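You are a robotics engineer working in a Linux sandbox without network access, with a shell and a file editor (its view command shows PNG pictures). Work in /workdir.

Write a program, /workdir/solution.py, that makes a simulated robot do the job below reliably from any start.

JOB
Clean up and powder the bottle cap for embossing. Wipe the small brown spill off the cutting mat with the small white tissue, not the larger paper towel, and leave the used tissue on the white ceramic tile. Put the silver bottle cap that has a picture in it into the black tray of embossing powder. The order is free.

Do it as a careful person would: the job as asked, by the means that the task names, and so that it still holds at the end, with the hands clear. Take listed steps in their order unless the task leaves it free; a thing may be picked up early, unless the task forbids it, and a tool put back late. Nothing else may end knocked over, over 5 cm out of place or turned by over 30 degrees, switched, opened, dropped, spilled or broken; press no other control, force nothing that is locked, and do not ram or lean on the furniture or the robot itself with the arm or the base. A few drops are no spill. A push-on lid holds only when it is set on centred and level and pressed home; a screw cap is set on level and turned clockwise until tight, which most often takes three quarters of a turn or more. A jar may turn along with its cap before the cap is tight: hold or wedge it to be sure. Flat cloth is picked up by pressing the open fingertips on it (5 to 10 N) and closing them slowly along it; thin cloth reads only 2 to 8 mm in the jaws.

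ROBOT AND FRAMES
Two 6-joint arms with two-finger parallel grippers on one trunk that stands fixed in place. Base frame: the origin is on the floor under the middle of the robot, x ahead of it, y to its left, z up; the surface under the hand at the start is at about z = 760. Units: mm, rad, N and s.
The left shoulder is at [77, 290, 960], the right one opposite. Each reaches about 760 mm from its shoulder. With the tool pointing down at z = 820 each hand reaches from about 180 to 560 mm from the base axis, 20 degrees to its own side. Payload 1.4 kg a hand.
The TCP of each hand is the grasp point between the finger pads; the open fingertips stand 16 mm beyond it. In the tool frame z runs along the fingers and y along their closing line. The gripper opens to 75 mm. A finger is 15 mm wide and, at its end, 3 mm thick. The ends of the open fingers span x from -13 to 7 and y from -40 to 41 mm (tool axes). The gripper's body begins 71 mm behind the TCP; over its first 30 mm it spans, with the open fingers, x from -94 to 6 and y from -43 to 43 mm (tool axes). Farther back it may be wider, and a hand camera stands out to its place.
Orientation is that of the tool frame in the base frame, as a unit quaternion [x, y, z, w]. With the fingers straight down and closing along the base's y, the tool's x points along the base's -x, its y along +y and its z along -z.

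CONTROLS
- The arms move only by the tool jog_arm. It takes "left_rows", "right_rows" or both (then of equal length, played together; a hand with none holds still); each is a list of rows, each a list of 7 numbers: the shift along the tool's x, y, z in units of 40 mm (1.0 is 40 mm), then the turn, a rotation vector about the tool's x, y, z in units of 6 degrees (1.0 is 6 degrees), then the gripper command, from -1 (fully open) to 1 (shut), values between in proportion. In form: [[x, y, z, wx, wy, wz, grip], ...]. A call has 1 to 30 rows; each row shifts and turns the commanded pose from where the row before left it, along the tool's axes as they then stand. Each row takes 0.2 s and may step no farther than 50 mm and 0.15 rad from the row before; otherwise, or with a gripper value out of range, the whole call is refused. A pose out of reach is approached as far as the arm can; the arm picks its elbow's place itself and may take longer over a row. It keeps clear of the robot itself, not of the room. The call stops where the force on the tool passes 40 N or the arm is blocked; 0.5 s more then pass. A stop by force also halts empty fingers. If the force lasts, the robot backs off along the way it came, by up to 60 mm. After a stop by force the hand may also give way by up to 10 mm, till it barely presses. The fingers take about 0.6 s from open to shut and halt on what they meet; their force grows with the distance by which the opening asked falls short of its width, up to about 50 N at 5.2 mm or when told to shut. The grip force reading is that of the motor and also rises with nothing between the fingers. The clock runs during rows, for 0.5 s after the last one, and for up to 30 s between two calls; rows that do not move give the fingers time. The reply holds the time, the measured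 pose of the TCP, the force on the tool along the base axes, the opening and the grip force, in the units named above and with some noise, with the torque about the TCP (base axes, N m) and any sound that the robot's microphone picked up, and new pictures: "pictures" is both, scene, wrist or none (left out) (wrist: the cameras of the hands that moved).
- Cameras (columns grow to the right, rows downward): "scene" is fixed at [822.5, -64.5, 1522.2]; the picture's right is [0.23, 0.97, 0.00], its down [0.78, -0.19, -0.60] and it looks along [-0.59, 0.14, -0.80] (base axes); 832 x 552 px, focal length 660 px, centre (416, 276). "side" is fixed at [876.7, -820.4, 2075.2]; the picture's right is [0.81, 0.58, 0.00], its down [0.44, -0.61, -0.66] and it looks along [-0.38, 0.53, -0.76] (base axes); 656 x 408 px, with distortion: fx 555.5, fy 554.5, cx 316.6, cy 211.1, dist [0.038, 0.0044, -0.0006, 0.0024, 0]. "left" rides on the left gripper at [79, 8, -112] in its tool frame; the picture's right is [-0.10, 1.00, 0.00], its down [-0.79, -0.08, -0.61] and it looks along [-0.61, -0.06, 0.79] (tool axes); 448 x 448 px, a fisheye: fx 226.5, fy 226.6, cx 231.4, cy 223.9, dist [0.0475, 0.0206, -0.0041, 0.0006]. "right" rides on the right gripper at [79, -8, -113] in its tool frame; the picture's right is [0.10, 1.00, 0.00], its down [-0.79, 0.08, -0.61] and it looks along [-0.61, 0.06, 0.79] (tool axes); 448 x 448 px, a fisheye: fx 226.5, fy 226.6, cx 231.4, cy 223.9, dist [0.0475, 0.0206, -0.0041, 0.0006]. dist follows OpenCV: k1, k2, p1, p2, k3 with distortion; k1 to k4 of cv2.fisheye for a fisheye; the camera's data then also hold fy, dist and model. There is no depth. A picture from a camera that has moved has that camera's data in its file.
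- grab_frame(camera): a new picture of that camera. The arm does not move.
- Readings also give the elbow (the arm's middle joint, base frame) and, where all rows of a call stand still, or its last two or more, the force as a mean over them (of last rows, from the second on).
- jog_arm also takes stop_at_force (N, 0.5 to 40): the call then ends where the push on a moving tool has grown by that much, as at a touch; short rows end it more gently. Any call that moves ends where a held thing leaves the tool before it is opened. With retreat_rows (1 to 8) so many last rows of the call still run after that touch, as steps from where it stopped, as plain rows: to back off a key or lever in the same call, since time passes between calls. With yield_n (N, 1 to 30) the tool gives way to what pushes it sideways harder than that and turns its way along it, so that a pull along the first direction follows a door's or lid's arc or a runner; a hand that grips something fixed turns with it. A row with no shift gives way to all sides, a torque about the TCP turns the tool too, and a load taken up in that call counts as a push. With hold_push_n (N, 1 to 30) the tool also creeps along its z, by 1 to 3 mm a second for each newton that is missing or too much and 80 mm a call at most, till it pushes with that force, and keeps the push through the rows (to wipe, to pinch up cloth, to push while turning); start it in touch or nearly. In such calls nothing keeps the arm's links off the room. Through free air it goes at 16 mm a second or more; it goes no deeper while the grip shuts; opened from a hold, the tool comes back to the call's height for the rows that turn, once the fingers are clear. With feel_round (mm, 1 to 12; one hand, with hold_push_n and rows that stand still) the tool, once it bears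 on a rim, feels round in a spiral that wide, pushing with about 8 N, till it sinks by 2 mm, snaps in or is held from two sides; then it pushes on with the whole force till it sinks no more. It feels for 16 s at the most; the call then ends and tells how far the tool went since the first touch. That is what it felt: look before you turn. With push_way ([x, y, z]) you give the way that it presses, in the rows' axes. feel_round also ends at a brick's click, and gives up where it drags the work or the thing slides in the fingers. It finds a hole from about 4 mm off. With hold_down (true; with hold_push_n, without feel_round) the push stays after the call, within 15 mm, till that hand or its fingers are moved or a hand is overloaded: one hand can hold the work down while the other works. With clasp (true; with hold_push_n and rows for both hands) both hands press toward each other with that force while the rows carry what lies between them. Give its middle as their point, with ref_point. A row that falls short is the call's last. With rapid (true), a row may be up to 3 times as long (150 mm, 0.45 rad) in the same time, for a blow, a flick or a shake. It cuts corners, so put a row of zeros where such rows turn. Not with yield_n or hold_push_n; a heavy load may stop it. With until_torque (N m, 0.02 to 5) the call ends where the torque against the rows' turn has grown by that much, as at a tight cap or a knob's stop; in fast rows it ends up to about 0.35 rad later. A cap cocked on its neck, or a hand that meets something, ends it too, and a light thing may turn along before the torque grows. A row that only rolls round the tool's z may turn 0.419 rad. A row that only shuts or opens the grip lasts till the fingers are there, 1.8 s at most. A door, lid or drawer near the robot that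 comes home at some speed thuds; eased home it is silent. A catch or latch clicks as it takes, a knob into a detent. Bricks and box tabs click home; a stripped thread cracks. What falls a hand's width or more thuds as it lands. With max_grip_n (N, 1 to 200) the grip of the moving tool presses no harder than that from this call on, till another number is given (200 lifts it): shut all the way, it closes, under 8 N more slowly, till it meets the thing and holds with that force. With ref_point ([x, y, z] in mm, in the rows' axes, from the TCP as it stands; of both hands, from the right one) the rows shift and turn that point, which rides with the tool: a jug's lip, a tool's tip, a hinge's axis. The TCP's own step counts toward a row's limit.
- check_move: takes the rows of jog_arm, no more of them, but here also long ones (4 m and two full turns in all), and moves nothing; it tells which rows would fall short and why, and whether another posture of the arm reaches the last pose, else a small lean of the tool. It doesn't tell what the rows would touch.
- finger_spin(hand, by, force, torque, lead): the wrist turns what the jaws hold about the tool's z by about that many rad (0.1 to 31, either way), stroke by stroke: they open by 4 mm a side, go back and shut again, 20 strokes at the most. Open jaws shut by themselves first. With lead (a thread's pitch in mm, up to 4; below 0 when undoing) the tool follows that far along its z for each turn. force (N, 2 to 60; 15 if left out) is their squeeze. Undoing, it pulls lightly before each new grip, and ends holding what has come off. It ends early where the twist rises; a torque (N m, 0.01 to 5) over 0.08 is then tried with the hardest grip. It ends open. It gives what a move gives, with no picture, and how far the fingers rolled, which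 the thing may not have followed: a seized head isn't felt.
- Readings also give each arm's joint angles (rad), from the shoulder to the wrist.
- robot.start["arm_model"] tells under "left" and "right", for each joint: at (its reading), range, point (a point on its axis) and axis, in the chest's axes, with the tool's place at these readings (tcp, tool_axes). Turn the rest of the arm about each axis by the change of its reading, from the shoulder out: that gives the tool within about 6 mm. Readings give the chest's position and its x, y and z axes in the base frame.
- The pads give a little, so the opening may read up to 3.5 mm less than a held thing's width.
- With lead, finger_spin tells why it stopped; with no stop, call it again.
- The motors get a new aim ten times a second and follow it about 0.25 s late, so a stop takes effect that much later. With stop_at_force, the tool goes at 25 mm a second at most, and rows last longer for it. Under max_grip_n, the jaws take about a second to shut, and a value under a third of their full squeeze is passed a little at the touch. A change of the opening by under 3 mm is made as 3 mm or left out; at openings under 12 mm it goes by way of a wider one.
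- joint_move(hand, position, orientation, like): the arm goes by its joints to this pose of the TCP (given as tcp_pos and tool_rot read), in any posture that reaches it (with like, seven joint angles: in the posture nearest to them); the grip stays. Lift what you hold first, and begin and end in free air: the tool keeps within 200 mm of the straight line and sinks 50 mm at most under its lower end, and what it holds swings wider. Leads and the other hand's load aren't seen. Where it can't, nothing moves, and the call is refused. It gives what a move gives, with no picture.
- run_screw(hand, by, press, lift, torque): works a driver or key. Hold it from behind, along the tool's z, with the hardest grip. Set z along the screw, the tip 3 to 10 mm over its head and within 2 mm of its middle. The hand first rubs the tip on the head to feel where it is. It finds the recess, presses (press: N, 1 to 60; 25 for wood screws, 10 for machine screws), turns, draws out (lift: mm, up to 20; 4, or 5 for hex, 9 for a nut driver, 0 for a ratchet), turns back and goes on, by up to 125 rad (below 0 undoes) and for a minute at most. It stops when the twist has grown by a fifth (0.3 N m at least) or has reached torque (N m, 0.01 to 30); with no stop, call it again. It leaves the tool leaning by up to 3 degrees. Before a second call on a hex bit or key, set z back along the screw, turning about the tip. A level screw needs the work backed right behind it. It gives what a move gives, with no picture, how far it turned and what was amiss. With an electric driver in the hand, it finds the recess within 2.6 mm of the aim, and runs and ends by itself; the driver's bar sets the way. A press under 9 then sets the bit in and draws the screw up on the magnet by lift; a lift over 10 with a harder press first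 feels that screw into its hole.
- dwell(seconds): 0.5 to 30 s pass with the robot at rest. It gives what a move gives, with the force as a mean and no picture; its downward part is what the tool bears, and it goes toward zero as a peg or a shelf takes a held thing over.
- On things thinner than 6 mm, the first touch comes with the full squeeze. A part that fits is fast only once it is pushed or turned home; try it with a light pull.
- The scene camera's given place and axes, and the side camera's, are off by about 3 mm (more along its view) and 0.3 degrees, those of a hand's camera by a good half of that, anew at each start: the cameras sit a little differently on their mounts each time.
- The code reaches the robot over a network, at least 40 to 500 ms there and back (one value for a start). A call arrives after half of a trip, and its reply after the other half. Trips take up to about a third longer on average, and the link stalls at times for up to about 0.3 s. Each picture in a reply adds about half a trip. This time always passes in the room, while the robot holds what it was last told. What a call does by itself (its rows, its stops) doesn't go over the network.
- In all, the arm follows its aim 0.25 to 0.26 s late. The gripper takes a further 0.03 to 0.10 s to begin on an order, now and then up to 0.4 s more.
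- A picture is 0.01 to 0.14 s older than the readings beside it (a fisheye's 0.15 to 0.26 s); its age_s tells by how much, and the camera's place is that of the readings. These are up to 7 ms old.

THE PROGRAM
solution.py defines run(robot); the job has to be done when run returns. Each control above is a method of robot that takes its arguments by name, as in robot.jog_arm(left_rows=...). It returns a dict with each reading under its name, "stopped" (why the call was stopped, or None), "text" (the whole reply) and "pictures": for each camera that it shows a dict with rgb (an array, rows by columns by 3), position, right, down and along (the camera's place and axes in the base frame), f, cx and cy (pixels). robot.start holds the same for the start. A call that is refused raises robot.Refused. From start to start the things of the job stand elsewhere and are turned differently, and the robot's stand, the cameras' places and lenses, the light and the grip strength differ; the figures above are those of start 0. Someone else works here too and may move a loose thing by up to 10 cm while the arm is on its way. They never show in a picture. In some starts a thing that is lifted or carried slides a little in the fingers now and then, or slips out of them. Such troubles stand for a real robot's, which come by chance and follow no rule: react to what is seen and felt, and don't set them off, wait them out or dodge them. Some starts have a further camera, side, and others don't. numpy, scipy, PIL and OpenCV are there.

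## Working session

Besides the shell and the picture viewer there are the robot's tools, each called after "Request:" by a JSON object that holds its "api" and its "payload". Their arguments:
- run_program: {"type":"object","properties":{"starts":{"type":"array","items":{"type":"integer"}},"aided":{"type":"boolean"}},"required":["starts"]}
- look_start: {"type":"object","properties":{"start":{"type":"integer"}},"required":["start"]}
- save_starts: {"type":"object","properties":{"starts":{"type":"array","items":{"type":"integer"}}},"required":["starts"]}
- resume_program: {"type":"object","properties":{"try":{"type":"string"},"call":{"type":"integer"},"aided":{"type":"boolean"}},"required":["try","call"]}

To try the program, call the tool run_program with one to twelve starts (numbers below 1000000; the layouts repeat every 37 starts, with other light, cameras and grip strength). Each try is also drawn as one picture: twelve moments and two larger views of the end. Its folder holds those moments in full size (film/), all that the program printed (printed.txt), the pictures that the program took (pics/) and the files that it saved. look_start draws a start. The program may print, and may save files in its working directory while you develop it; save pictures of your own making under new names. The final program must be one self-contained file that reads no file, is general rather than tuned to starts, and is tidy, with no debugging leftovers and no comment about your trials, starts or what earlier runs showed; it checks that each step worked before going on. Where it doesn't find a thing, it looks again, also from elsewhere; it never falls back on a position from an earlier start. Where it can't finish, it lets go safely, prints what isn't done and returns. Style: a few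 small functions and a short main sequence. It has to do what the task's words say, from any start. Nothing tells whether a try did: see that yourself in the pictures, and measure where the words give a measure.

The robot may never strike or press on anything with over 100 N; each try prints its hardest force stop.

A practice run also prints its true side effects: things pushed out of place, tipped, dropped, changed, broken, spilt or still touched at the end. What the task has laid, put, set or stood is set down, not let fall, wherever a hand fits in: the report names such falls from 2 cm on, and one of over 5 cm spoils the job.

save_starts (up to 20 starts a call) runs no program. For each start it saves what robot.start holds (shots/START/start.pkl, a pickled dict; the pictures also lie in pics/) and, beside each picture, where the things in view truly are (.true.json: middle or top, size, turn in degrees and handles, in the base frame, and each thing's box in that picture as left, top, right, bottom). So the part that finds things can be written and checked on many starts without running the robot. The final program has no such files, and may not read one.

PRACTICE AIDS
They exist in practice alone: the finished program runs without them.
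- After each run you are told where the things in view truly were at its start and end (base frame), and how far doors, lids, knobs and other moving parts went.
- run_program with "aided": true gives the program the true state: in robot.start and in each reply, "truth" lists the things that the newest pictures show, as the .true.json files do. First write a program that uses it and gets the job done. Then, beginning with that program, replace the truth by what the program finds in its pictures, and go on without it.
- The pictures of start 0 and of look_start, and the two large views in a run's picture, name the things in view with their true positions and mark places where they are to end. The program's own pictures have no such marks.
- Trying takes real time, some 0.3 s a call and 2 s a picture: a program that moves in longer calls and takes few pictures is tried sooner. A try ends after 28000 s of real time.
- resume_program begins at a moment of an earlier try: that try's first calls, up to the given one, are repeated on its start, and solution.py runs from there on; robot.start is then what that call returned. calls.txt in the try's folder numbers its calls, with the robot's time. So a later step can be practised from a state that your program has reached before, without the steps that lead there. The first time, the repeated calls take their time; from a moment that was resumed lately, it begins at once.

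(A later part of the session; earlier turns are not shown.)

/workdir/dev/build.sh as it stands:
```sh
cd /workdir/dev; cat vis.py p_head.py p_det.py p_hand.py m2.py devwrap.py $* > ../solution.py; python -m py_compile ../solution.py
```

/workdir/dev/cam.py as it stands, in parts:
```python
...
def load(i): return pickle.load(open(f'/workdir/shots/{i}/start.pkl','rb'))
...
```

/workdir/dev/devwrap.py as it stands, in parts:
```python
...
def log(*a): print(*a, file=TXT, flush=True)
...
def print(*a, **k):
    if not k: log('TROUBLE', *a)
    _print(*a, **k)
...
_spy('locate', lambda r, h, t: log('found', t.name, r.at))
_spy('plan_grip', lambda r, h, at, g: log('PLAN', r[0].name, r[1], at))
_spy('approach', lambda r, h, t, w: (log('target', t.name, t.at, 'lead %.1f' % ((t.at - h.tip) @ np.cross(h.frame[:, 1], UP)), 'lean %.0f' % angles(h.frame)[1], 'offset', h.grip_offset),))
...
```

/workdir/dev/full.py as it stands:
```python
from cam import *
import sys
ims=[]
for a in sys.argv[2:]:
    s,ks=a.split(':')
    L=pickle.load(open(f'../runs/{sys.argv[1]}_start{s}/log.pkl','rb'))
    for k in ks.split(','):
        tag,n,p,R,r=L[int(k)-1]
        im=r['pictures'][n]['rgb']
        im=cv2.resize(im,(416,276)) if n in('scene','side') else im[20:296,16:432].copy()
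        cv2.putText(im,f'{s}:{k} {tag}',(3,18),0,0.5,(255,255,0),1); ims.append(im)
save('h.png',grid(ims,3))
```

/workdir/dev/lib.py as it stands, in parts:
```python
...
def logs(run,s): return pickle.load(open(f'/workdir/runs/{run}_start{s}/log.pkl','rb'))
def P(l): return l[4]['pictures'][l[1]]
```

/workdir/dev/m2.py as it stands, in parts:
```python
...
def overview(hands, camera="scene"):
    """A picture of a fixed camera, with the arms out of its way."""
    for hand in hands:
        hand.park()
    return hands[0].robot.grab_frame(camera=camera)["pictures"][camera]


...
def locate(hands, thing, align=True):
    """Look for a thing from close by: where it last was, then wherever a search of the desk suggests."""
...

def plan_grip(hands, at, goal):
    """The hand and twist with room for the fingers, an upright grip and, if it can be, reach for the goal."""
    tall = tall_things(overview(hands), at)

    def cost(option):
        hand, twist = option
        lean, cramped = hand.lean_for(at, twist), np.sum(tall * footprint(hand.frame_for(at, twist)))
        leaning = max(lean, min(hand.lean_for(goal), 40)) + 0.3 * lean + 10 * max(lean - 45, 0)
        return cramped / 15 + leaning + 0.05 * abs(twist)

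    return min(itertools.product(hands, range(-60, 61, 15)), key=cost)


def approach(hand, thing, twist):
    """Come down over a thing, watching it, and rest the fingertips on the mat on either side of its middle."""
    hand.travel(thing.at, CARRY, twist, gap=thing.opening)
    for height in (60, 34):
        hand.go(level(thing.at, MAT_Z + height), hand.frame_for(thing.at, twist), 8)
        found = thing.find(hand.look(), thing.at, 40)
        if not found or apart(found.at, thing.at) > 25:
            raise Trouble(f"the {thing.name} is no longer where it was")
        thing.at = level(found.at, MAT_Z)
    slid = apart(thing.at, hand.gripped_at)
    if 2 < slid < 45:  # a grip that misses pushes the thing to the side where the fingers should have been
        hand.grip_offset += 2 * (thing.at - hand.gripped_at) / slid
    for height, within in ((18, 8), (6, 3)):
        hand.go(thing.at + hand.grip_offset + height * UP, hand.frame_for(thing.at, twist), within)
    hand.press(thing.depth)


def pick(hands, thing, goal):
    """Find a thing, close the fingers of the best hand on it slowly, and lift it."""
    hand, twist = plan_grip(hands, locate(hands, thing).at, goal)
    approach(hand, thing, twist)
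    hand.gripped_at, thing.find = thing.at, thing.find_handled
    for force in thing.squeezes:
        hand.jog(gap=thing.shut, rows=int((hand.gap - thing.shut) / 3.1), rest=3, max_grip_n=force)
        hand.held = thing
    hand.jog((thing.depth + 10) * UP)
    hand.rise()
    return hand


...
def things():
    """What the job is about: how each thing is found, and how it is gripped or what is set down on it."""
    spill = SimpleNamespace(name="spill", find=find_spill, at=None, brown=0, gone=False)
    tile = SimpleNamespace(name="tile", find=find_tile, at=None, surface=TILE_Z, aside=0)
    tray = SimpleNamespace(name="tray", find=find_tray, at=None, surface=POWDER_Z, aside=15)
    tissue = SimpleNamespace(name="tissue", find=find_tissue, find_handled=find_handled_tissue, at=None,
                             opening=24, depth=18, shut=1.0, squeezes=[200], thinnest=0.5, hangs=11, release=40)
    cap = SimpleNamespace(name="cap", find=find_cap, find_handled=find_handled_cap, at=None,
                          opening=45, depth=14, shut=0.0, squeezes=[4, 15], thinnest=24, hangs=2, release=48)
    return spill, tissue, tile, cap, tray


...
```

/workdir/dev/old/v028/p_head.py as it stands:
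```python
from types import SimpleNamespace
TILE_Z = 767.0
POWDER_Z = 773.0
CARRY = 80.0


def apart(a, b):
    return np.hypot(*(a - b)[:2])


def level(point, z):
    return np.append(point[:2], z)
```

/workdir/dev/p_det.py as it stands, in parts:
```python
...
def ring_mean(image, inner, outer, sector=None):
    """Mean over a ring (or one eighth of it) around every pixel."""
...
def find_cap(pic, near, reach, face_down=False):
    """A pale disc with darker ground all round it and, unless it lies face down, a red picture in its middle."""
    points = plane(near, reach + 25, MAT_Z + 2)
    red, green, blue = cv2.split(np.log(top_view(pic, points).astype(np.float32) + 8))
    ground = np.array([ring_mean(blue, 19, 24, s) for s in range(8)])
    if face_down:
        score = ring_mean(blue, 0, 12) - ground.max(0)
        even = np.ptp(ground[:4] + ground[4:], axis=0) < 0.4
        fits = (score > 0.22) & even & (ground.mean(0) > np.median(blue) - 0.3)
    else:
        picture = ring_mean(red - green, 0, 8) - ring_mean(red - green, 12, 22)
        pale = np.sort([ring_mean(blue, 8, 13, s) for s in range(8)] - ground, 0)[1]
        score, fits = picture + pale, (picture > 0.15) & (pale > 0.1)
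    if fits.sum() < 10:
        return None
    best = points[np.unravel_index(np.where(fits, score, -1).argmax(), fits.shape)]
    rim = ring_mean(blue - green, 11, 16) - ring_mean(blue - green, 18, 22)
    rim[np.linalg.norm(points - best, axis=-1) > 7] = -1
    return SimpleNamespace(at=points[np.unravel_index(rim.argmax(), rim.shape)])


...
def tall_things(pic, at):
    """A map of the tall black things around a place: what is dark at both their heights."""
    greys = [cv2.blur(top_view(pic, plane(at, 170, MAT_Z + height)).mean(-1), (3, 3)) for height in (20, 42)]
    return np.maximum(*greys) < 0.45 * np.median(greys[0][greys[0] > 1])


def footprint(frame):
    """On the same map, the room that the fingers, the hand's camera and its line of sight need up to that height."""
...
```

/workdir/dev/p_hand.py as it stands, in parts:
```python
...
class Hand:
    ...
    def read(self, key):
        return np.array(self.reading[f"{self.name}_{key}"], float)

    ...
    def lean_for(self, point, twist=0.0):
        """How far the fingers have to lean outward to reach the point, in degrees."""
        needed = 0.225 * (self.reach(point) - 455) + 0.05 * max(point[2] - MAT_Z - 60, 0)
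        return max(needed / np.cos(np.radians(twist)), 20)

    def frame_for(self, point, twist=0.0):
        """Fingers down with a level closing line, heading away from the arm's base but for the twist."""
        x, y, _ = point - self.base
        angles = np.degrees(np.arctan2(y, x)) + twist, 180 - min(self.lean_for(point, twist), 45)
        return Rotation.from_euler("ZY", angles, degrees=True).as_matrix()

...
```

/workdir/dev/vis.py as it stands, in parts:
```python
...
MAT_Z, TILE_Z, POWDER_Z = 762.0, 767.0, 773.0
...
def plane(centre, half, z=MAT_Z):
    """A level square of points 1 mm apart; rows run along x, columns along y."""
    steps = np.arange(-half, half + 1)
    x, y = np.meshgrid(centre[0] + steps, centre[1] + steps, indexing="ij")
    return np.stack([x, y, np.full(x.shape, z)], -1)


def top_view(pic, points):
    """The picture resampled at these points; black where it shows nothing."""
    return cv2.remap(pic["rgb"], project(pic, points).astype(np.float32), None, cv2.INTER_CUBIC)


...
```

View /workdir/dev/h.png

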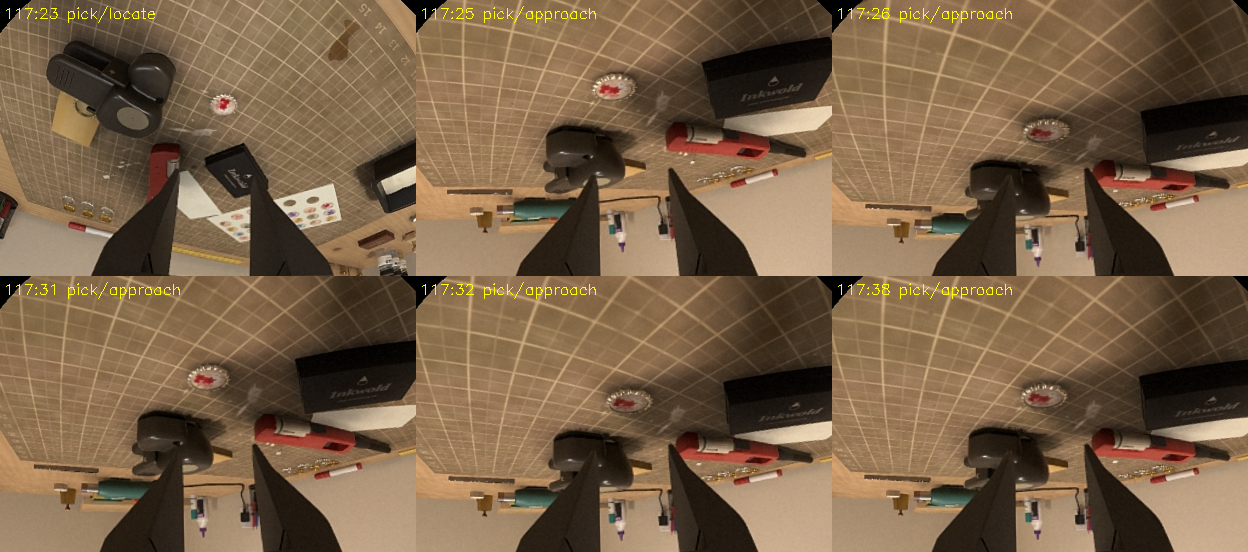

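```bash
cd /workdir/dev; cat lib.py | head -40; cat cam.py | head -40; cat > t56.py <<'E'
from lib import *
import pickle,sys
L=pickle.load(open('../runs/055_start117/log.pkl','rb'))
ims=[]
for k in (25,26,31,32,38,44):
    tag,n,p,R,r=L[k-1]; pic=r['pictures'][n]
    near=np.array([579,-68,762.])
    points = plane(near, 65, MAT_Z + 2)
    v=top_view(pic, points)
    red, green, blue = cv2.split(np.log(v.astype(np.float32) + 8))
    ground = np.array([ring_mean(blue, 19, 24, s) for s in range(8)])
    picture = ring_mean(red - green, 0, 8) - ring_mean(red - green, 12, 22)
    pale = np.sort([ring_mean(blue, 8, 13, s) for s in range(8)] - ground, 0)[1]
    sc=np.minimum(picture-0.15,pale-0.1)
    i=np.unravel_index(sc.argmax(),sc.shape)
    print(k,i,picture[i],pale[i],(sc>0).sum(), picture[55:75,55:75].max(), pale[55:75,55:75].max(), find_cap(pic,near,40))
    ims.append(cv2.resize(v,None,fx=3,fy=3))
cv2.imwrite('h.png',np.vstack([np.hstack(ims[:3]),np.hstack(ims[3:])])[...,::-1])
E
python t56.py
```

```text
exec(''.join(open('/workdir/dev/'+f).read() for f in ('vis.py','p_head.py','p_det.py')))
import pickle, glob
from cam import grid, save, truth, load
np.set_printoptions(precision=2,suppress=True,linewidth=200)
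def logs(run,s): return pickle.load(open(f'/workdir/runs/{run}_start{s}/log.pkl','rb'))
def P(l): return l[4]['pictures'][l[1]]
import cv2, numpy as np, pickle, json, glob
def project(pic, P):
    d=np.asarray(P,float)-pic['position']
    x,y,z=d@pic['right'],d@pic['down'],d@pic['along']
    k=pic.get('dist'); fy=pic.get('fy',pic['f'])
    if pic.get('model')=='fisheye':
        r=np.hypot(x,y)+1e-9; t=np.arctan2(r,z); t2=t*t
        s=t*(1+t2*(k[0]+t2*(k[1]+t2*(k[2]+t2*k[3]))))/r
        u,v=x*s,y*s
    else:
        z=np.maximum(z,1e-3); u,v=x/z,y/z
        if k is not None:
            r2=u*u+v*v; s=1+r2*(k[0]+r2*(k[1]+r2*k[4]))
            u,v=u*s+2*k[2]*u*v+k[3]*(r2+2*u*u), v*s+k[2]*(r2+2*v*v)+2*k[3]*u*v
    return np.stack([pic['cx']+pic['f']*u,pic['cy']+fy*v],-1)
def top(pic,x0,x1,y0,y1,z=762,s=1.0):
    X,Y=np.meshgrid(np.arange(x0,x1,1/s),np.arange(y0,y1,1/s),indexing='ij')
    uv=project(pic,np.stack([X,Y,np.full_like(X,z)],-1)).astype(np.float32)
    return cv2.remap(pic['rgb'],uv[...,0],uv[...,1],cv2.INTER_CUBIC)
def load(i): return pickle.load(open(f'/workdir/shots/{i}/start.pkl','rb'))
def truth(i):
    T={}
    for f in glob.glob(f'/workdir/shots/{i}/pics/*.true.json'):
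        for t in json.load(open(f))['things']:
            if 'centre' in t: T[t['name']]=t
    return T
def grid(ims,n):
    ims=list(ims)
    while len(ims)%n: ims.append(np.zeros_like(ims[0]))
    return np.vstack([np.hstack(ims[i:i+n]) for i in range(0,len(ims),n)])
def save(name,im): cv2.imwrite(name,im[...,::-1])
25 (np.int64(64), np.int64(65)) 0.43854487 0.30639267 50 0.53019357 0.30639267 namespace(at=array([579., -70., 764.]))
26 (np.int64(61), np.int64(66)) 0.259601 0.020533562 0 0.42319745 0.029538631 None
31 (np.int64(64), np.int64(65)) 0.42215812 0.29657793 43 0.5133161 0.29657793 namespace(at=array([577., -71., 764.]))
32 (np.int64(61), np.int64(65)) 0.31540418 0.0639658 0 0.4336659 0.0639658 None
38 (np.int64(61), np.int64(65)) 0.31891614 0.06657314 0 0.43920165 0.06657314 None
44 (np.int64(63), np.int64(62)) 0.4153124 0.065606594 0 0.42312074 0.065606594 None
```

View /workdir/dev/h.png

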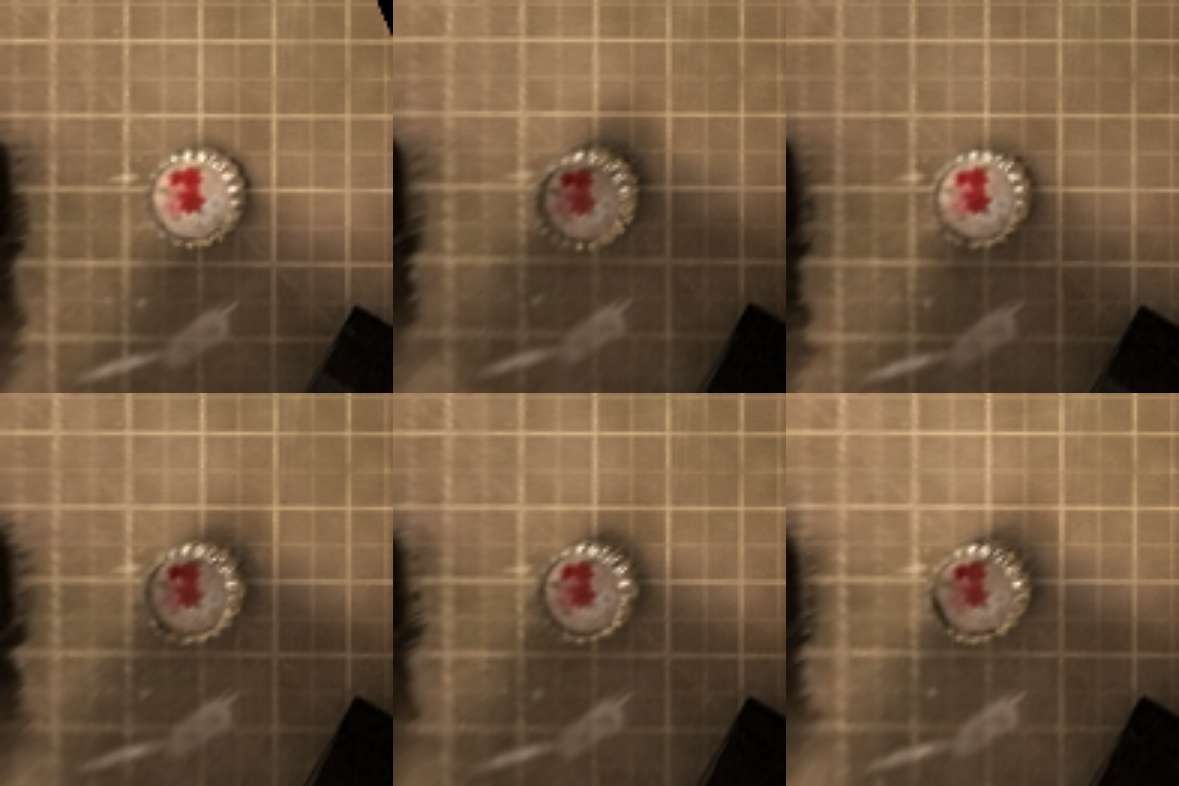

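```bash
cd /workdir/dev; cat > t57.py <<'E'
from lib import *
import re,os
rows=[]
for d in sorted(glob.glob('../runs/0[2345]*_start*')):
    if not os.path.exists(d+'/log.pkl') or not os.path.exists(d+'/log.txt'): continue
    txt=open(d+'/log.txt').read().split('\n')
    try: L=pickle.load(open(d+'/log.pkl','rb'))
    except Exception: continue
    cur=None
    for line in txt:
        m=re.match(r'found (\w+) \[(.*)\]',line)
        if m: cur=(m[1],np.array(m[2].split(),float))
        m=re.match(r'#(\d+)\s*\w pick/approach',line)
        if m and cur and cur[0]=='cap':
            pic=P(L[int(m[1])-1]); near=cur[1]
            points = plane(near, 65, MAT_Z + 2)
            red, green, blue = cv2.split(np.log(top_view(pic, points).astype(np.float32) + 8))
            ground = np.array([ring_mean(blue, 19, 24, s) for s in range(8)])
            picture = ring_mean(red - green, 0, 8) - ring_mean(red - green, 12, 22)
            diffs=np.sort([ring_mean(blue, 8, 13, s) for s in range(8)] - ground, 0)
            pale = diffs[1]
            sc=picture+pale; sc[np.linalg.norm(points-near,axis=-1)>25]=-9
            i=np.unravel_index(sc.argmax(),sc.shape)
            n1=((picture>0.15)&(pale>0.1)).sum(); n2=((picture>0.15)&(pale>-0.15)).sum()
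            rows.append((d[8:],int(m[1]),picture[i],pale[i],diffs[4][i],n1,n2,L[int(m[1])-1][2][2]-762))
rows.sort(key=lambda r:r[5])
print(len(rows))
for r in rows[:60]: print('%s:%d pic %.2f pale %.2f med %.2f n %d %d h %.0f'%r)
E
python t57.py
```

```text
90
043_start26:7 pic -0.07 pale 0.23 med 0.33 n 0 0 h 65
043_start26:8 pic -0.00 pale 0.06 med 0.11 n 0 0 h 34
043_start26:13 pic -0.05 pale 0.28 med 0.30 n 0 0 h 64
043_start26:14 pic -0.04 pale 0.32 med 0.37 n 0 0 h 35
043_start26:21 pic -0.05 pale 0.26 med 0.39 n 0 0 h 59
043_start26:22 pic -0.04 pale 0.37 med 0.46 n 0 0 h 36
043_start26:27 pic -0.09 pale 0.31 med 0.38 n 0 0 h 65
043_start26:28 pic -0.04 pale 0.36 med 0.43 n 0 0 h 34
043_start26:33 pic -0.05 pale 0.28 med 0.40 n 0 0 h 65
043_start26:34 pic -0.04 pale 0.33 med 0.46 n 0 0 h 36
044_start26:7 pic -0.03 pale 0.20 med 0.28 n 0 0 h 64
044_start26:8 pic -0.00 pale 0.05 med 0.08 n 0 0 h 33
044_start26:13 pic -0.07 pale 0.30 med 0.31 n 0 0 h 64
044_start26:14 pic -0.03 pale 0.32 med 0.34 n 0 0 h 36
044_start26:21 pic -0.04 pale 0.31 med 0.41 n 0 0 h 58
044_start26:22 pic -0.04 pale 0.35 med 0.50 n 0 0 h 36
045_start21:31 pic -0.06 pale 0.33 med 0.37 n 0 0 h 62
045_start21:32 pic -0.04 pale 0.36 med 0.44 n 0 0 h 34
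045_start21:38 pic -0.08 pale 0.33 med 0.41 n 0 0 h 63
045_start21:39 pic -0.03 pale 0.34 med 0.47 n 0 0 h 34
055_start111:25 pic -0.00 pale 0.05 med 0.07 n 0 0 h 39
055_start117:26 pic 0.36 pale -0.00 med 0.27 n 0 45 h 33
055_start117:32 pic 0.43 pale 0.02 med 0.48 n 0 64 h 37
055_start117:38 pic 0.43 pale 0.02 med 0.49 n 0 93 h 39
055_start117:44 pic 0.42 pale 0.07 med 0.42 n 0 60 h 36
055_start117:50 pic 0.41 pale 0.01 med 0.48 n 0 59 h 33
055_start117:56 pic 0.37 pale -0.04 med 0.26 n 0 29 h 34
055_start117:62 pic 0.35 pale 0.06 med 0.23 n 0 66 h 37
055_start117:68 pic 0.42 pale -0.12 med 0.30 n 0 48 h 34
055_start117:74 pic 0.42 pale -0.05 med 0.51 n 0 60 h 36
055_start117:80 pic 0.43 pale 0.08 med 0.45 n 0 81 h 38
055_start117:61 pic 0.49 pale 0.25 med 0.46 n 37 173 h 59
055_start117:37 pic 0.49 pale 0.23 med 0.44 n 41 179 h 59
055_start117:73 pic 0.49 pale 0.27 med 0.48 n 41 175 h 61
055_start117:31 pic 0.50 pale 0.27 med 0.48 n 43 177 h 60
055_start117:55 pic 0.50 pale 0.28 med 0.47 n 43 175 h 63
055_start117:79 pic 0.51 pale 0.25 med 0.48 n 46 177 h 62
055_start117:49 pic 0.49 pale 0.26 med 0.47 n 48 176 h 62
055_start117:67 pic 0.46 pale 0.30 med 0.52 n 48 177 h 64
055_start117:25 pic 0.52 pale 0.27 med 0.48 n 50 177 h 68
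055_start117:43 pic 0.51 pale 0.24 med 0.52 n 50 177 h 60
055_start116:26 pic 0.55 pale 0.19 med 0.42 n 60 179 h 65
055_start121:23 pic 0.54 pale 0.26 med 0.41 n 60 178 h 63
045_start51:38 pic 0.47 pale 0.25 med 0.65 n 61 194 h 57
045_start36:25 pic 0.40 pale 0.22 med 0.55 n 63 132 h 32
055_start111:30 pic 0.56 pale 0.31 med 0.55 n 66 208 h 61
045_start51:24 pic 0.60 pale 0.38 med 0.47 n 71 202 h 61
045_start51:32 pic 0.43 pale 0.37 med 0.51 n 73 203 h 59
055_start123:25 pic 0.50 pale 0.40 med 0.43 n 75 191 h 35
055_start114:29 pic 0.55 pale 0.35 med 0.52 n 78 197 h 64
055_start114:35 pic 0.54 pale 0.31 med 0.52 n 80 205 h 64
055_start118:23 pic 0.42 pale 0.32 med 0.47 n 80 186 h 62
045_start2:24 pic 0.60 pale 0.35 med 0.46 n 81 200 h 62
055_start121:24 pic 0.57 pale 0.37 med 0.58 n 81 201 h 33
055_start119:24 pic 0.51 pale 0.35 med 0.49 n 82 203 h 61
055_start119:25 pic 0.58 pale 0.34 med 0.52 n 82 206 h 38
055_start120:24 pic 0.47 pale 0.25 med 0.40 n 82 199 h 64
055_start114:23 pic 0.56 pale 0.40 med 0.51 n 83 194 h 62
055_start114:30 pic 0.01 pale 0.08 med 0.09 n 83 191 h 35
055_start123:24 pic 0.54 pale 0.39 med 0.53 n 83 198 h 61
```

```bash
cd /workdir/dev; cp p_det.py old/p_det_055.py; cp m2.py old/m2_055.py; python - <<'E'
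s=open('p_det.py').read()
old="""        score, fits = picture + pale, (picture > 0.15) & (pale > 0.1)
"""
new="""        in_shadow = (picture > 0.28) & (pale > -0.2) & (np.linalg.norm(points - near, axis=-1) < 15)
        score, fits = picture + pale, (picture > 0.15) & (pale > 0.1) | in_shadow
"""
assert old in s
s=s.replace(old,new)
open('p_det.py','w').write(s)
E
cat > t58.py <<'E'
from lib import *
L=logs('055',117)
for k in (25,26,31,32,37,38,43,44,49,50,55,56,61,62,67,68,73,74,79,80):
    f=find_cap(P(L[k-1]),np.array([579,-68,762.]),40); print(k,f and f.at)
E
python t58.py; cat tdet.py | head -40
```

```text
25 [579. -70. 764.]
26 [578. -73. 764.]
31 [577. -71. 764.]
32 [578. -72. 764.]
37 [578. -71. 764.]
38 [578. -71. 764.]
43 [579. -70. 764.]
44 [578. -73. 764.]
49 [579. -71. 764.]
50 [578. -73. 764.]
55 [578. -71. 764.]
56 [579. -73. 764.]
61 [578. -71. 764.]
62 [578. -73. 764.]
67 [578. -71. 764.]
68 [579. -73. 764.]
73 [578. -71. 764.]
74 [579. -73. 764.]
79 [579. -70. 764.]
80 [579. -73. 764.]
exec(open('vis.py').read()+open('p_head.py').read()+open('p_det.py').read())
from cam import load,truth
import time,sys
np.set_printoptions(precision=2,suppress=True,linewidth=200)
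cv2.setNumThreads(1)
for cam in sys.argv[1:]:
  miss={}; tt=time.time(); sc=[]; errs={}
  for i in range(37):
    pic=load(i)['pictures'][cam]; T=truth(i); t=np.array(T['small tissue']['centre']); E={}
    for name,p,f in (('tissue',t,find_tissue),('tile',T['ceramic tile']['centre'],find_tile),('cap',T['picture bottle cap']['centre'],find_cap),('tray',T['powder tray']['centre'],find_tray),('spill',t+[-113,19,0],find_spill)):
        q=f(pic,(480,30),330)
        if q is None: miss.setdefault(name,[]).append(i); continue
        e=E[name]=(q.at-p)[:2]
        if np.hypot(*e)>(25 if cam in('scene','side') else 80): print('WRONG',cam,i,name,e,getattr(q,'score',''))
        elif name=='cap': sc.append(q.score)
    for n in E:
        if 'tissue' in E: errs.setdefault(n,[]).append(E[n]-E['tissue'])
  print(cam,miss,time.time()-tt); print(np.percentile(sc,[0,10,50,100],axis=0).T if sc else '')
  print({n:(np.mean(e,0).round(1).tolist(),np.std(e,0).round(1).tolist(),round(float(np.abs(e).max()))) for n,e in errs.items()})
```

```bash
cd /workdir/dev; python - <<'E'
s=open('m2.py').read()
old=s[s.index('def plan_grip'):s.index('def approach')]
new='''def plan_grip(hands, thing, goal):
    """The hand and twist with room for the fingers, an upright grip and reach for the goal; best one not yet tried."""
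    at, tall = thing.at, tall_things(overview(hands), thing.at)

    def cost(option):
        hand, twist = option
        lean, cramped = hand.lean_for(at, twist), np.sum(tall * footprint(hand.frame_for(at, twist)))
        leaning = max(lean, min(hand.lean_for(goal), 40)) + 0.3 * lean + 10 * max(lean - 45, 0)
        return cramped / 15 + leaning + 0.05 * abs(twist) + 4 * thing.tried.count(option)

    thing.tried.append(min(itertools.product(hands, range(-60, 61, 15)), key=cost))
    return thing.tried[-1]


'''
s=s.replace(old,new)
s=s.replace("""    hand, twist = plan_grip(hands, locate(hands, thing).at, goal)
""","""    locate(hands, thing)
    hand, twist = plan_grip(hands, thing, goal)
""")
s=s.replace("find_handled=find_handled_tissue, at=None,","find_handled=find_handled_tissue, at=None, tried=[],")
s=s.replace("find_handled=find_handled_cap, at=None,","find_handled=find_handled_cap, at=None, tried=[],")
open('m2.py','w').write(s)
s=open('devwrap.py').read()
s=s.replace("lambda r, h, at, g: log('PLAN', r[0].name, r[1], at)","lambda r, h, t, g: log('PLAN', r[0].name, r[1], t.at)")
open('devwrap.py','w').write(s)
E
awk '/found cap/{f=1} f' ../runs/055_start114/log.txt | cut -c1-175 | head -48; python full.py 055 114:23,24,28,29,30,34
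```

```text
found cap [563.  55. 764.]
    l park/swing          t=206 at [304.2 431.2 960.9] [28.3 19.9  0.7] off [ 4.3  1.3 -1.1] F [ 0.5 -1.9  0. ] gap 75.0 0.0 
    l park/swing          t=209 at [ 62.2 577.3 960.7] [89.  19.5 -0.1] off [ 2.3 -2.6 -1.3] F [ 0.8 -5.5 -4.1] gap 75.0 0.1 
PLAN left 0 [563.  55. 764.]
    l travel/swing        t=212 at [295.4 434.5 960.8] [29.4 19.7  0. ] off [-4.5  4.6 -1.2] F [-2.8 -2.9 -3.4] gap 75.0 0.1 
    l approach/travel     t=217 at [567.2  56.9 847.3] [-25.7  25.5   0.4] off [4.2 1.9 5.3] F [-12.5   6.8  -1.2] gap 46.1 0.0 
    l pick/approach       t=218 at [562.8  55.8 823.8] [-26.4  23.4   0.2] off [-0.2  0.8  1.8] F [-6.   3.2  0.6] gap 46.1 0.0 
#23 l pick/approach       look at [562.2  56.  823.8] [-26.4  23.3   0.1] match 0.86 0.00 err [-2.4  7.1 -5. ] [1.4 1.3 2.2]
    l pick/approach       t=220 at [565.1  54.3 798.1] [-26.3  23.8   0.2] off [ 1.1 -0.7  2.1] F [ 3.6 -1.2  1.7] gap 46.1 0.0 
#24 l pick/approach       look at [565.3  54.2 797.9] [-26.3  23.8   0.2] match 0.84 0.00 err [-2.3  7.  -5.3] [1.4 1.3 2.2]
    l pick/approach       t=222 at [562.6  54.5 780. ] [-26.   23.7   0. ] off [-0.4 -0.5 -0. ] F [ 2.7 -1.4  2. ] gap 46.1 0.1 
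    l pick/approach       t=223 at [560.4  55.9 763.7] [-26.   22.8  -0.3] off [-2.6  0.9 -4.3] F [ 2.  -1.5 -0.3] gap 46.1 0.1 
    l pick/approach       t=224 at [561.5  55.3 761.6] [-25.9  23.2  -0.1] off [-1.5  0.3 -6.4] F [-9.1  4.   0.6] gap 46.1 0.0 
    l pick/approach       t=225 at [561.6  55.  762.5] [-25.8  23.3   0.1] off [-1.4  0.  -5.5] F [ 8.8 -3.4 -0.7] gap 46.1 0.0 
    l pick/approach       t=226 at [560.5  55.4 762.5] [-25.8  23.1   0.1] off [-2.5  0.4 -5.5] F [-0.7  0.7 -1.5] gap 46.1 0.0 
    l approach/press      t=227 at [560.9  55.5 761.8] [-25.7  24.3   0.1] off - F [ 5.9 -2.5  2. ] gap 46.1 0.1 
target cap [563.  55. 762.] lead 2.1 lean 24 offset [0. 0. 0.]
    l powder_ca/pick      t=231 at [561.2  56.3 761.6] [-25.9  24.3   0.1] off - F [2.2 0.  1.3] gap 31.7 2.8 
    l powder_ca/pick      t=233 at [561.1  56.2 761.5] [-25.9  24.3   0.1] off - F [-0.3  0.1  1.1] gap 31.1 15.1 
    l powder_ca/pick      t=234 at [552.8  59.8 765.2] [-25.8  22.    0. ] off - F [ 0.3  0.  -2.8] gap 31.1 14.1 
    l pick/rise           t=236 at [555.4  59.3 848.3] [-25.9  22.7   0.1] off [ 2.6 -0.5  6.3] F [ 5.5 -2.5 -1.1] gap 31.1 14.4 
    l put/travel          t=239 at [487.8 150.4 844.7] [11.1 20.5 -0.6] off [ 15.6 -25.4   2.7] F [ 0.9 -0.8  0.6] gap 5.2 0.1 stopped in row 9 (left hand): the held thing lef
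TROUBLE Trying again: the cap is not in the fingers
    l locate/travel       t=241 at [459.4 287.4 878.3] [-1.5 19.8  0.2] off [-0.9 -0.2 -3.7] F [ 8.3 -1.   0.3] gap 0.0 20.3 
#25 l powder_ca/locate    look at [459.4 287.4 878.3] [-1.5 19.8  0.2] match 0.84 0.00 err [-2.3  7.  -5.3] [1.4 1.3 2.2]
tray [-11.   11.4   0. ]
found tray [479.2 298.  786. ]
red False
    l park/swing          t=244 at [301.4 431.1 965.7] [28.3 20.3 -0.1] off [1.5 1.2 3.7] F [ 2.  -0.3  0.4] gap 0.0 19.6 
    l park/swing          t=247 at [ 60.3 577.5 959.2] [89.5 19.4  0. ] off [ 0.4 -2.4 -2.8] F [ 0.  -2.9 -1.9] gap 0.0 20.2 
    l travel/swing        t=251 at [298.  433.9 960.3] [29.4 19.8  0.3] off [-1.9  4.  -1.7] F [-4.2 -1.6 -2.2] gap 0.0 20.0 
    l locate/travel       t=254 at [458.4 162.3 886.1] [-19.2  20.5   0.3] off [-1.   2.   4.1] F [-2.1  0.5  0.3] gap 0.0 20.8 
#27 l pick/locate         look at [458.7 162.  887. ] [-19.2  20.7  -0. ] match 0.89 0.00 err [-2.   6.8 -4.4] [1.  1.2 2.2]
found cap [503.8 122.4 764. ]
    l park/swing          t=258 at [301.8 429.1 956.9] [27.9 19.   0.4] off [ 1.9 -0.8 -5.1] F [ 0.2 -0.7 -2.6] gap 0.0 19.7 
    l park/swing          t=261 at [ 63.3 577.6 962.2] [89.3 20.  -0.8] off [ 3.4 -2.3  0.2] F [ 1.5 -4.9 -2.8] gap 0.0 20.1 
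PLAN left 0 [503.8 122.4 764. ]
    l travel/swing        t=265 at [298.8 433.6 961.4] [29.3 19.9  0. ] off [-1.1  3.7 -0.6] F [-1.4  0.3 -0.3] gap 0.0 20.3 
    l approach/travel     t=268 at [505.3 125.5 845.5] [-21.4  20.6   0.5] off [1.5 3.2 3.5] F [-8.   2.5  0.4] gap 45.0 0.1 
    l pick/approach       t=270 at [505.1 121.9 825.8] [-22.1  19.9  -0. ] off [ 1.4 -0.5  3.8] F [-0.6  0.2  2.2] gap 45.0 0.0 
#29 l pick/approach       look at [504.9 121.8 826.3] [-22.   20.    0.4] match 0.85 0.00 err [-2.3  6.7 -3.9] [1.4 1.  2.3]
    l pick/approach       t=272 at [503.7 122.1 796. ] [-21.9  19.9   0. ] off [-1.1 -1.3 -0. ] F [-5.5  2.8  2.7] gap 45.0 0.1 
#30 l pick/approach       look at [503.3 121.  797.2] [-22.   20.1   0. ] match 0.84 0.00 err [-2.8  5.6 -2.7] [1.3 0.8 2.1]
TROUBLE Trying again: the cap is no longer where it was
    l travel/rise         t=274 at [498.7 123.9 826.4] [-22.   18.6  -0.1] off [ -4.6   2.8 -15.6] F [-5.6  1.7 -2.2] gap 45.0 0.0 
    l travel/rise         t=275 at [503.  121.4 838.5] [-22.   20.3  -0.2] off [-0.3  0.4 -3.5] F [ 8.3 -3.1 -0.8] gap 45.0 0.2 
    l locate/travel       t=277 at [453.1 294.6 884.9] [-0.2 20.7 -0.1] off [ 3.9 -3.6  2.9] F [ 4.5 -0.3 -0.1] gap 45.0 0.0 
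#31 l powder_ca/locate    look at [453.1 294.6 884.9] [-0.2 20.7 -0.1] match 0.84 0.00 err [-2.8  5.6 -2.7] [1.3 0.8 2.1]
```

View /workdir/dev/h.png

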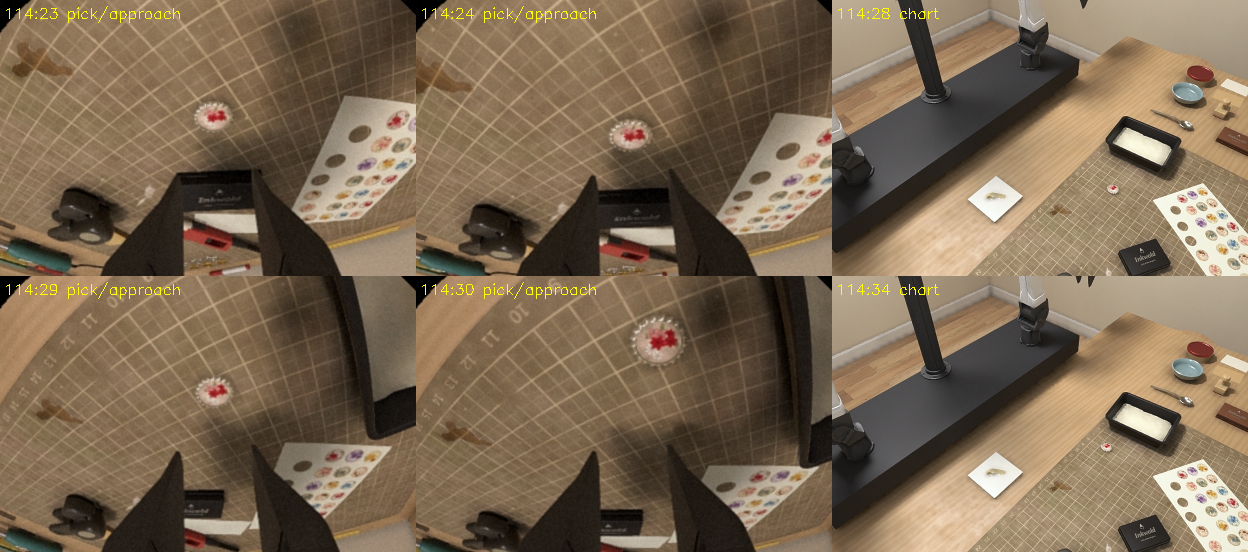

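```bash
cd /workdir/dev; cat xb.py; cat sp.py; cat vol.py; for r in 046_start3 049_start2 050_start2; do echo == $r; head -c 1500 ../runs/$r/printed.txt; done
```

```text
def volume(p, c):
    pts = plane(c, 70); v = cv2.GaussianBlur(top_view(p, pts).astype(np.float32), (0, 0), 0.8)
    lv = np.log(v + 1); b = lv[..., 0] - lv[..., 2]
    ok = (pts[..., 0] > c[0] - 30) & (pts[..., 0] < c[0] + 45) & (v.min(-1) > 0); b -= np.median(b[ok])
    m = cv2.morphologyEx(((b > 0.13) & ok & (lv[..., 0] < np.median(lv[ok][:, 0]) + 0.1)).astype(np.uint8), cv2.MORPH_OPEN, disc(1)) > 0
    h = np.interp(b, [0, .3, .48, .7, 1.4], [0, .45, 1, 1.47, 3.5]) * m
    g = cv2.GaussianBlur(h, (0, 0), 7)
    return int(m.sum()), int(h.sum()), pts[np.unravel_index(g.argmax(), g.shape)]
class Lab:
    def __init__(s, robot, run=None, start=None, k=-1):
        s.robot = robot; s.hands = [Hand(robot, n) for n in ('left', 'right')]; s.hand = h = s.hands[1]
        s.spill, s.tissue, s.tile, s.cap, s.tray = things()
        if run:
            L = pickle.load(open(f'/workdir/runs/{run}_start{start}/log.pkl', 'rb')); h.chart = s.hands[0].chart = P0(L[0]); s.hands[0].parked = True
            if 'right_tcp_pos' not in robot.start: h.reading = robot.dwell(seconds=0.5)
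            h.gap = 1.0; h.look(); h.held = s.tissue
            s.spill.at = find_spill(h.chart, MIDDLE, ANYWHERE).at
        else:
            make_chart(s.hands); locate(s.hands, s.spill)
        s.c = s.at = s.spill.at; s.frame = h.frame_for(s.c); s.side = s.frame[:, 1]; s.out = np.cross(s.side, UP)
    def look(s, tag=''):
        h = s.hand; h.travel(s.c + 30 * s.out, 85); a, v, s.at = volume(h.look(), s.c)
        log('RES', tag, f'#{len(LOG)} A{a} V{v}', (s.at - s.c)[:2].round().astype(int)); return s.at
    def dab(s, p, z=3, t=5, frame=None):
        h = s.hand; frame = s.frame if frame is None else frame
        h.go(p + 35 * UP, frame, 5); h.go(p + (z + 10) * UP, frame, 3); h.go(p + z * UP, frame, 3)
        if t: s.robot.dwell(seconds=t)
        h.jog(30 * UP, step=15)
def P0(l): return l[4]['pictures'][l[1]]
def hop(b, p, z=3, t=3, up=16):
    h = b.hand
    if h.tip[2] < MAT_Z + 12: h.jog(up * UP + (p + z * UP - h.tip) * [0, 0, 1], step=12); h.go(p + (z + up) * UP, b.frame, 8, step=20)
    else: h.go(p + 30 * UP, b.frame, 5); h.go(p + (z + 10) * UP, b.frame, 3)
    h.go(p + z * UP, b.frame, 4)
    if t: b.robot.dwell(seconds=t)
    log('RES hop t=%.0f' % h.reading['time'], (h.tip - b.c).round().astype(int))
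def sweep(b, p, q, z, speed, press=0):
    h = b.hand
    h.go(p + 30 * UP, b.frame, 5); h.go(p + (z + 10) * UP, b.frame, 3); h.go(p + z * UP, b.frame, 2.5)
    if press: h.press(press)
    n = int(np.ceil(apart(p, q) / (speed * 0.2) / 14)); t0 = h.reading['time']
    for i in range(1, n + 1):
        d = p + (q - p) * i / n + z * UP - h.tip
        if press: d[2] = 0
        h.jog(d, b.frame, rows=12)
    log('RES sweep %.0fs' % (h.reading['time'] - t0), (h.tip - b.c).round().astype(int))
    h.jog(30 * UP, step=15)
from lib import *
import sys,os
ims=[]; Z=int(os.environ.get("Z",180))
for a in sys.argv[1:]:
    run,s=a.split(':'); L=logs(run,s)
    print(a,'|'.join(l[4:].strip() for l in open(f'../runs/{run}_start{s}/log.txt') if l.startswith(('RES','TROUB')) and ' hop ' not in l))
    c=np.array(truth(int(s)%37)['small tissue']['centre'],float)+[-113,20,0]; c[2]=762
    for k,l in enumerate(L):
        if l[0].endswith(('look','measure')):
            p=P(l); im=top_view(p,cv2.resize(plane(c,65),(Z,Z))); cv2.putText(im,f'{s}:{k+1}',(3,12),0,0.4,(255,255,0),1)
            u,v=project(p,l[2]).astype(int); t=cv2.resize(p['rgb'][v-55:v+35,u-45:u+45],(Z,Z))
            ims.append(np.vstack([im,t]))
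save('h.png',grid(ims,min(10,len(ims))))
from lib import *
src=open('xb.py').read(); exec(src[:src.index('class Lab')])
import sys,re
for pat in sys.argv[1:]:
  for d in sorted(glob.glob(f'../runs/{pat}_start*')):
    run,s=d[8:].split('_start')
    try: L=logs(run,s)
    except Exception: continue
    c=np.array(truth(int(s)%37)['small tissue']['centre'],float)+[-113,20,0]; c[2]=762
    row=[]
    for k,l in enumerate(L):
        if l[0].endswith(('measure','check','look')) or (run=='007' and k+1 in(9,12,15,18)):
            try: row.append('%d/%d'%volume(P(l),c)[:2])
            except Exception as e: pass
    print(run,s,*row[-8:])
== 046_start3
== 049_start2
== 050_start2
```

```bash
cd /workdir/dev; Z=150 python sp.py 046:3 049:2 050:2 051:2 052:2; python vol.py 055
```

```text
046:3 4 695 1.35|5 688 1.35|6 698 1.38|13 715 1.42|dab 3 5|14 436 0.66|dab 3 5|15 268 0.54|dab 3 30|16 84 0.42
049:2 wings #2 A532 V292 [  1 -14]|mid #3 A420 V197 [-3 -9]|front #4 A378 V172 [  0 -10]
050:2 start #2 A382 V174 [-2  3]|+s #3 A449 V215 [-4  7]|+o #4 A498 V251 [0 7]|+s+o #5 A513 V245 [-4  8]|-s #6 A561 V268 [-4  3]|roll #7 A614 V262 [-3  8]|roll- #8 A595 V263 [-2  6]|mid #9 A614 V271 [-2  5]|press #10 A669 V304 [0 7]|wait #11 A676 V297 [0 7]|mid #12 A675 V293 [-3  5]
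051:2 sweep 20s [39 29  2]|radial #2 A805 V294 [25 16]|wait #3 A841 V317 [26 17]
052:2 z9.8 #2 A1092 V1546 [5 7]|z8.2 #3 A733 V605 [6 6]|z8.1 #4 A535 V365 [7 6]|z6.2 #5 A577 V277 [8 5]|z7.5 #6 A522 V331 [13  9]|z3.8 #7 A577 V334 [16 10]|z4.6 #8 A578 V346 [19 11]
055 111 664/1788 586/296
055 112 673/1821 632/331
055 114 666/1619 724/335
055 115 665/1642 617/316
055 116 661/1774 605/321
055 117 660/1801 566/326
055 118 645/1542 695/316
055 119 668/1636 797/321
055 120 660/1518 481/235
055 121 664/1693 810/327
055 122 663/1693 540/307
055 123 670/1506 727/322
```

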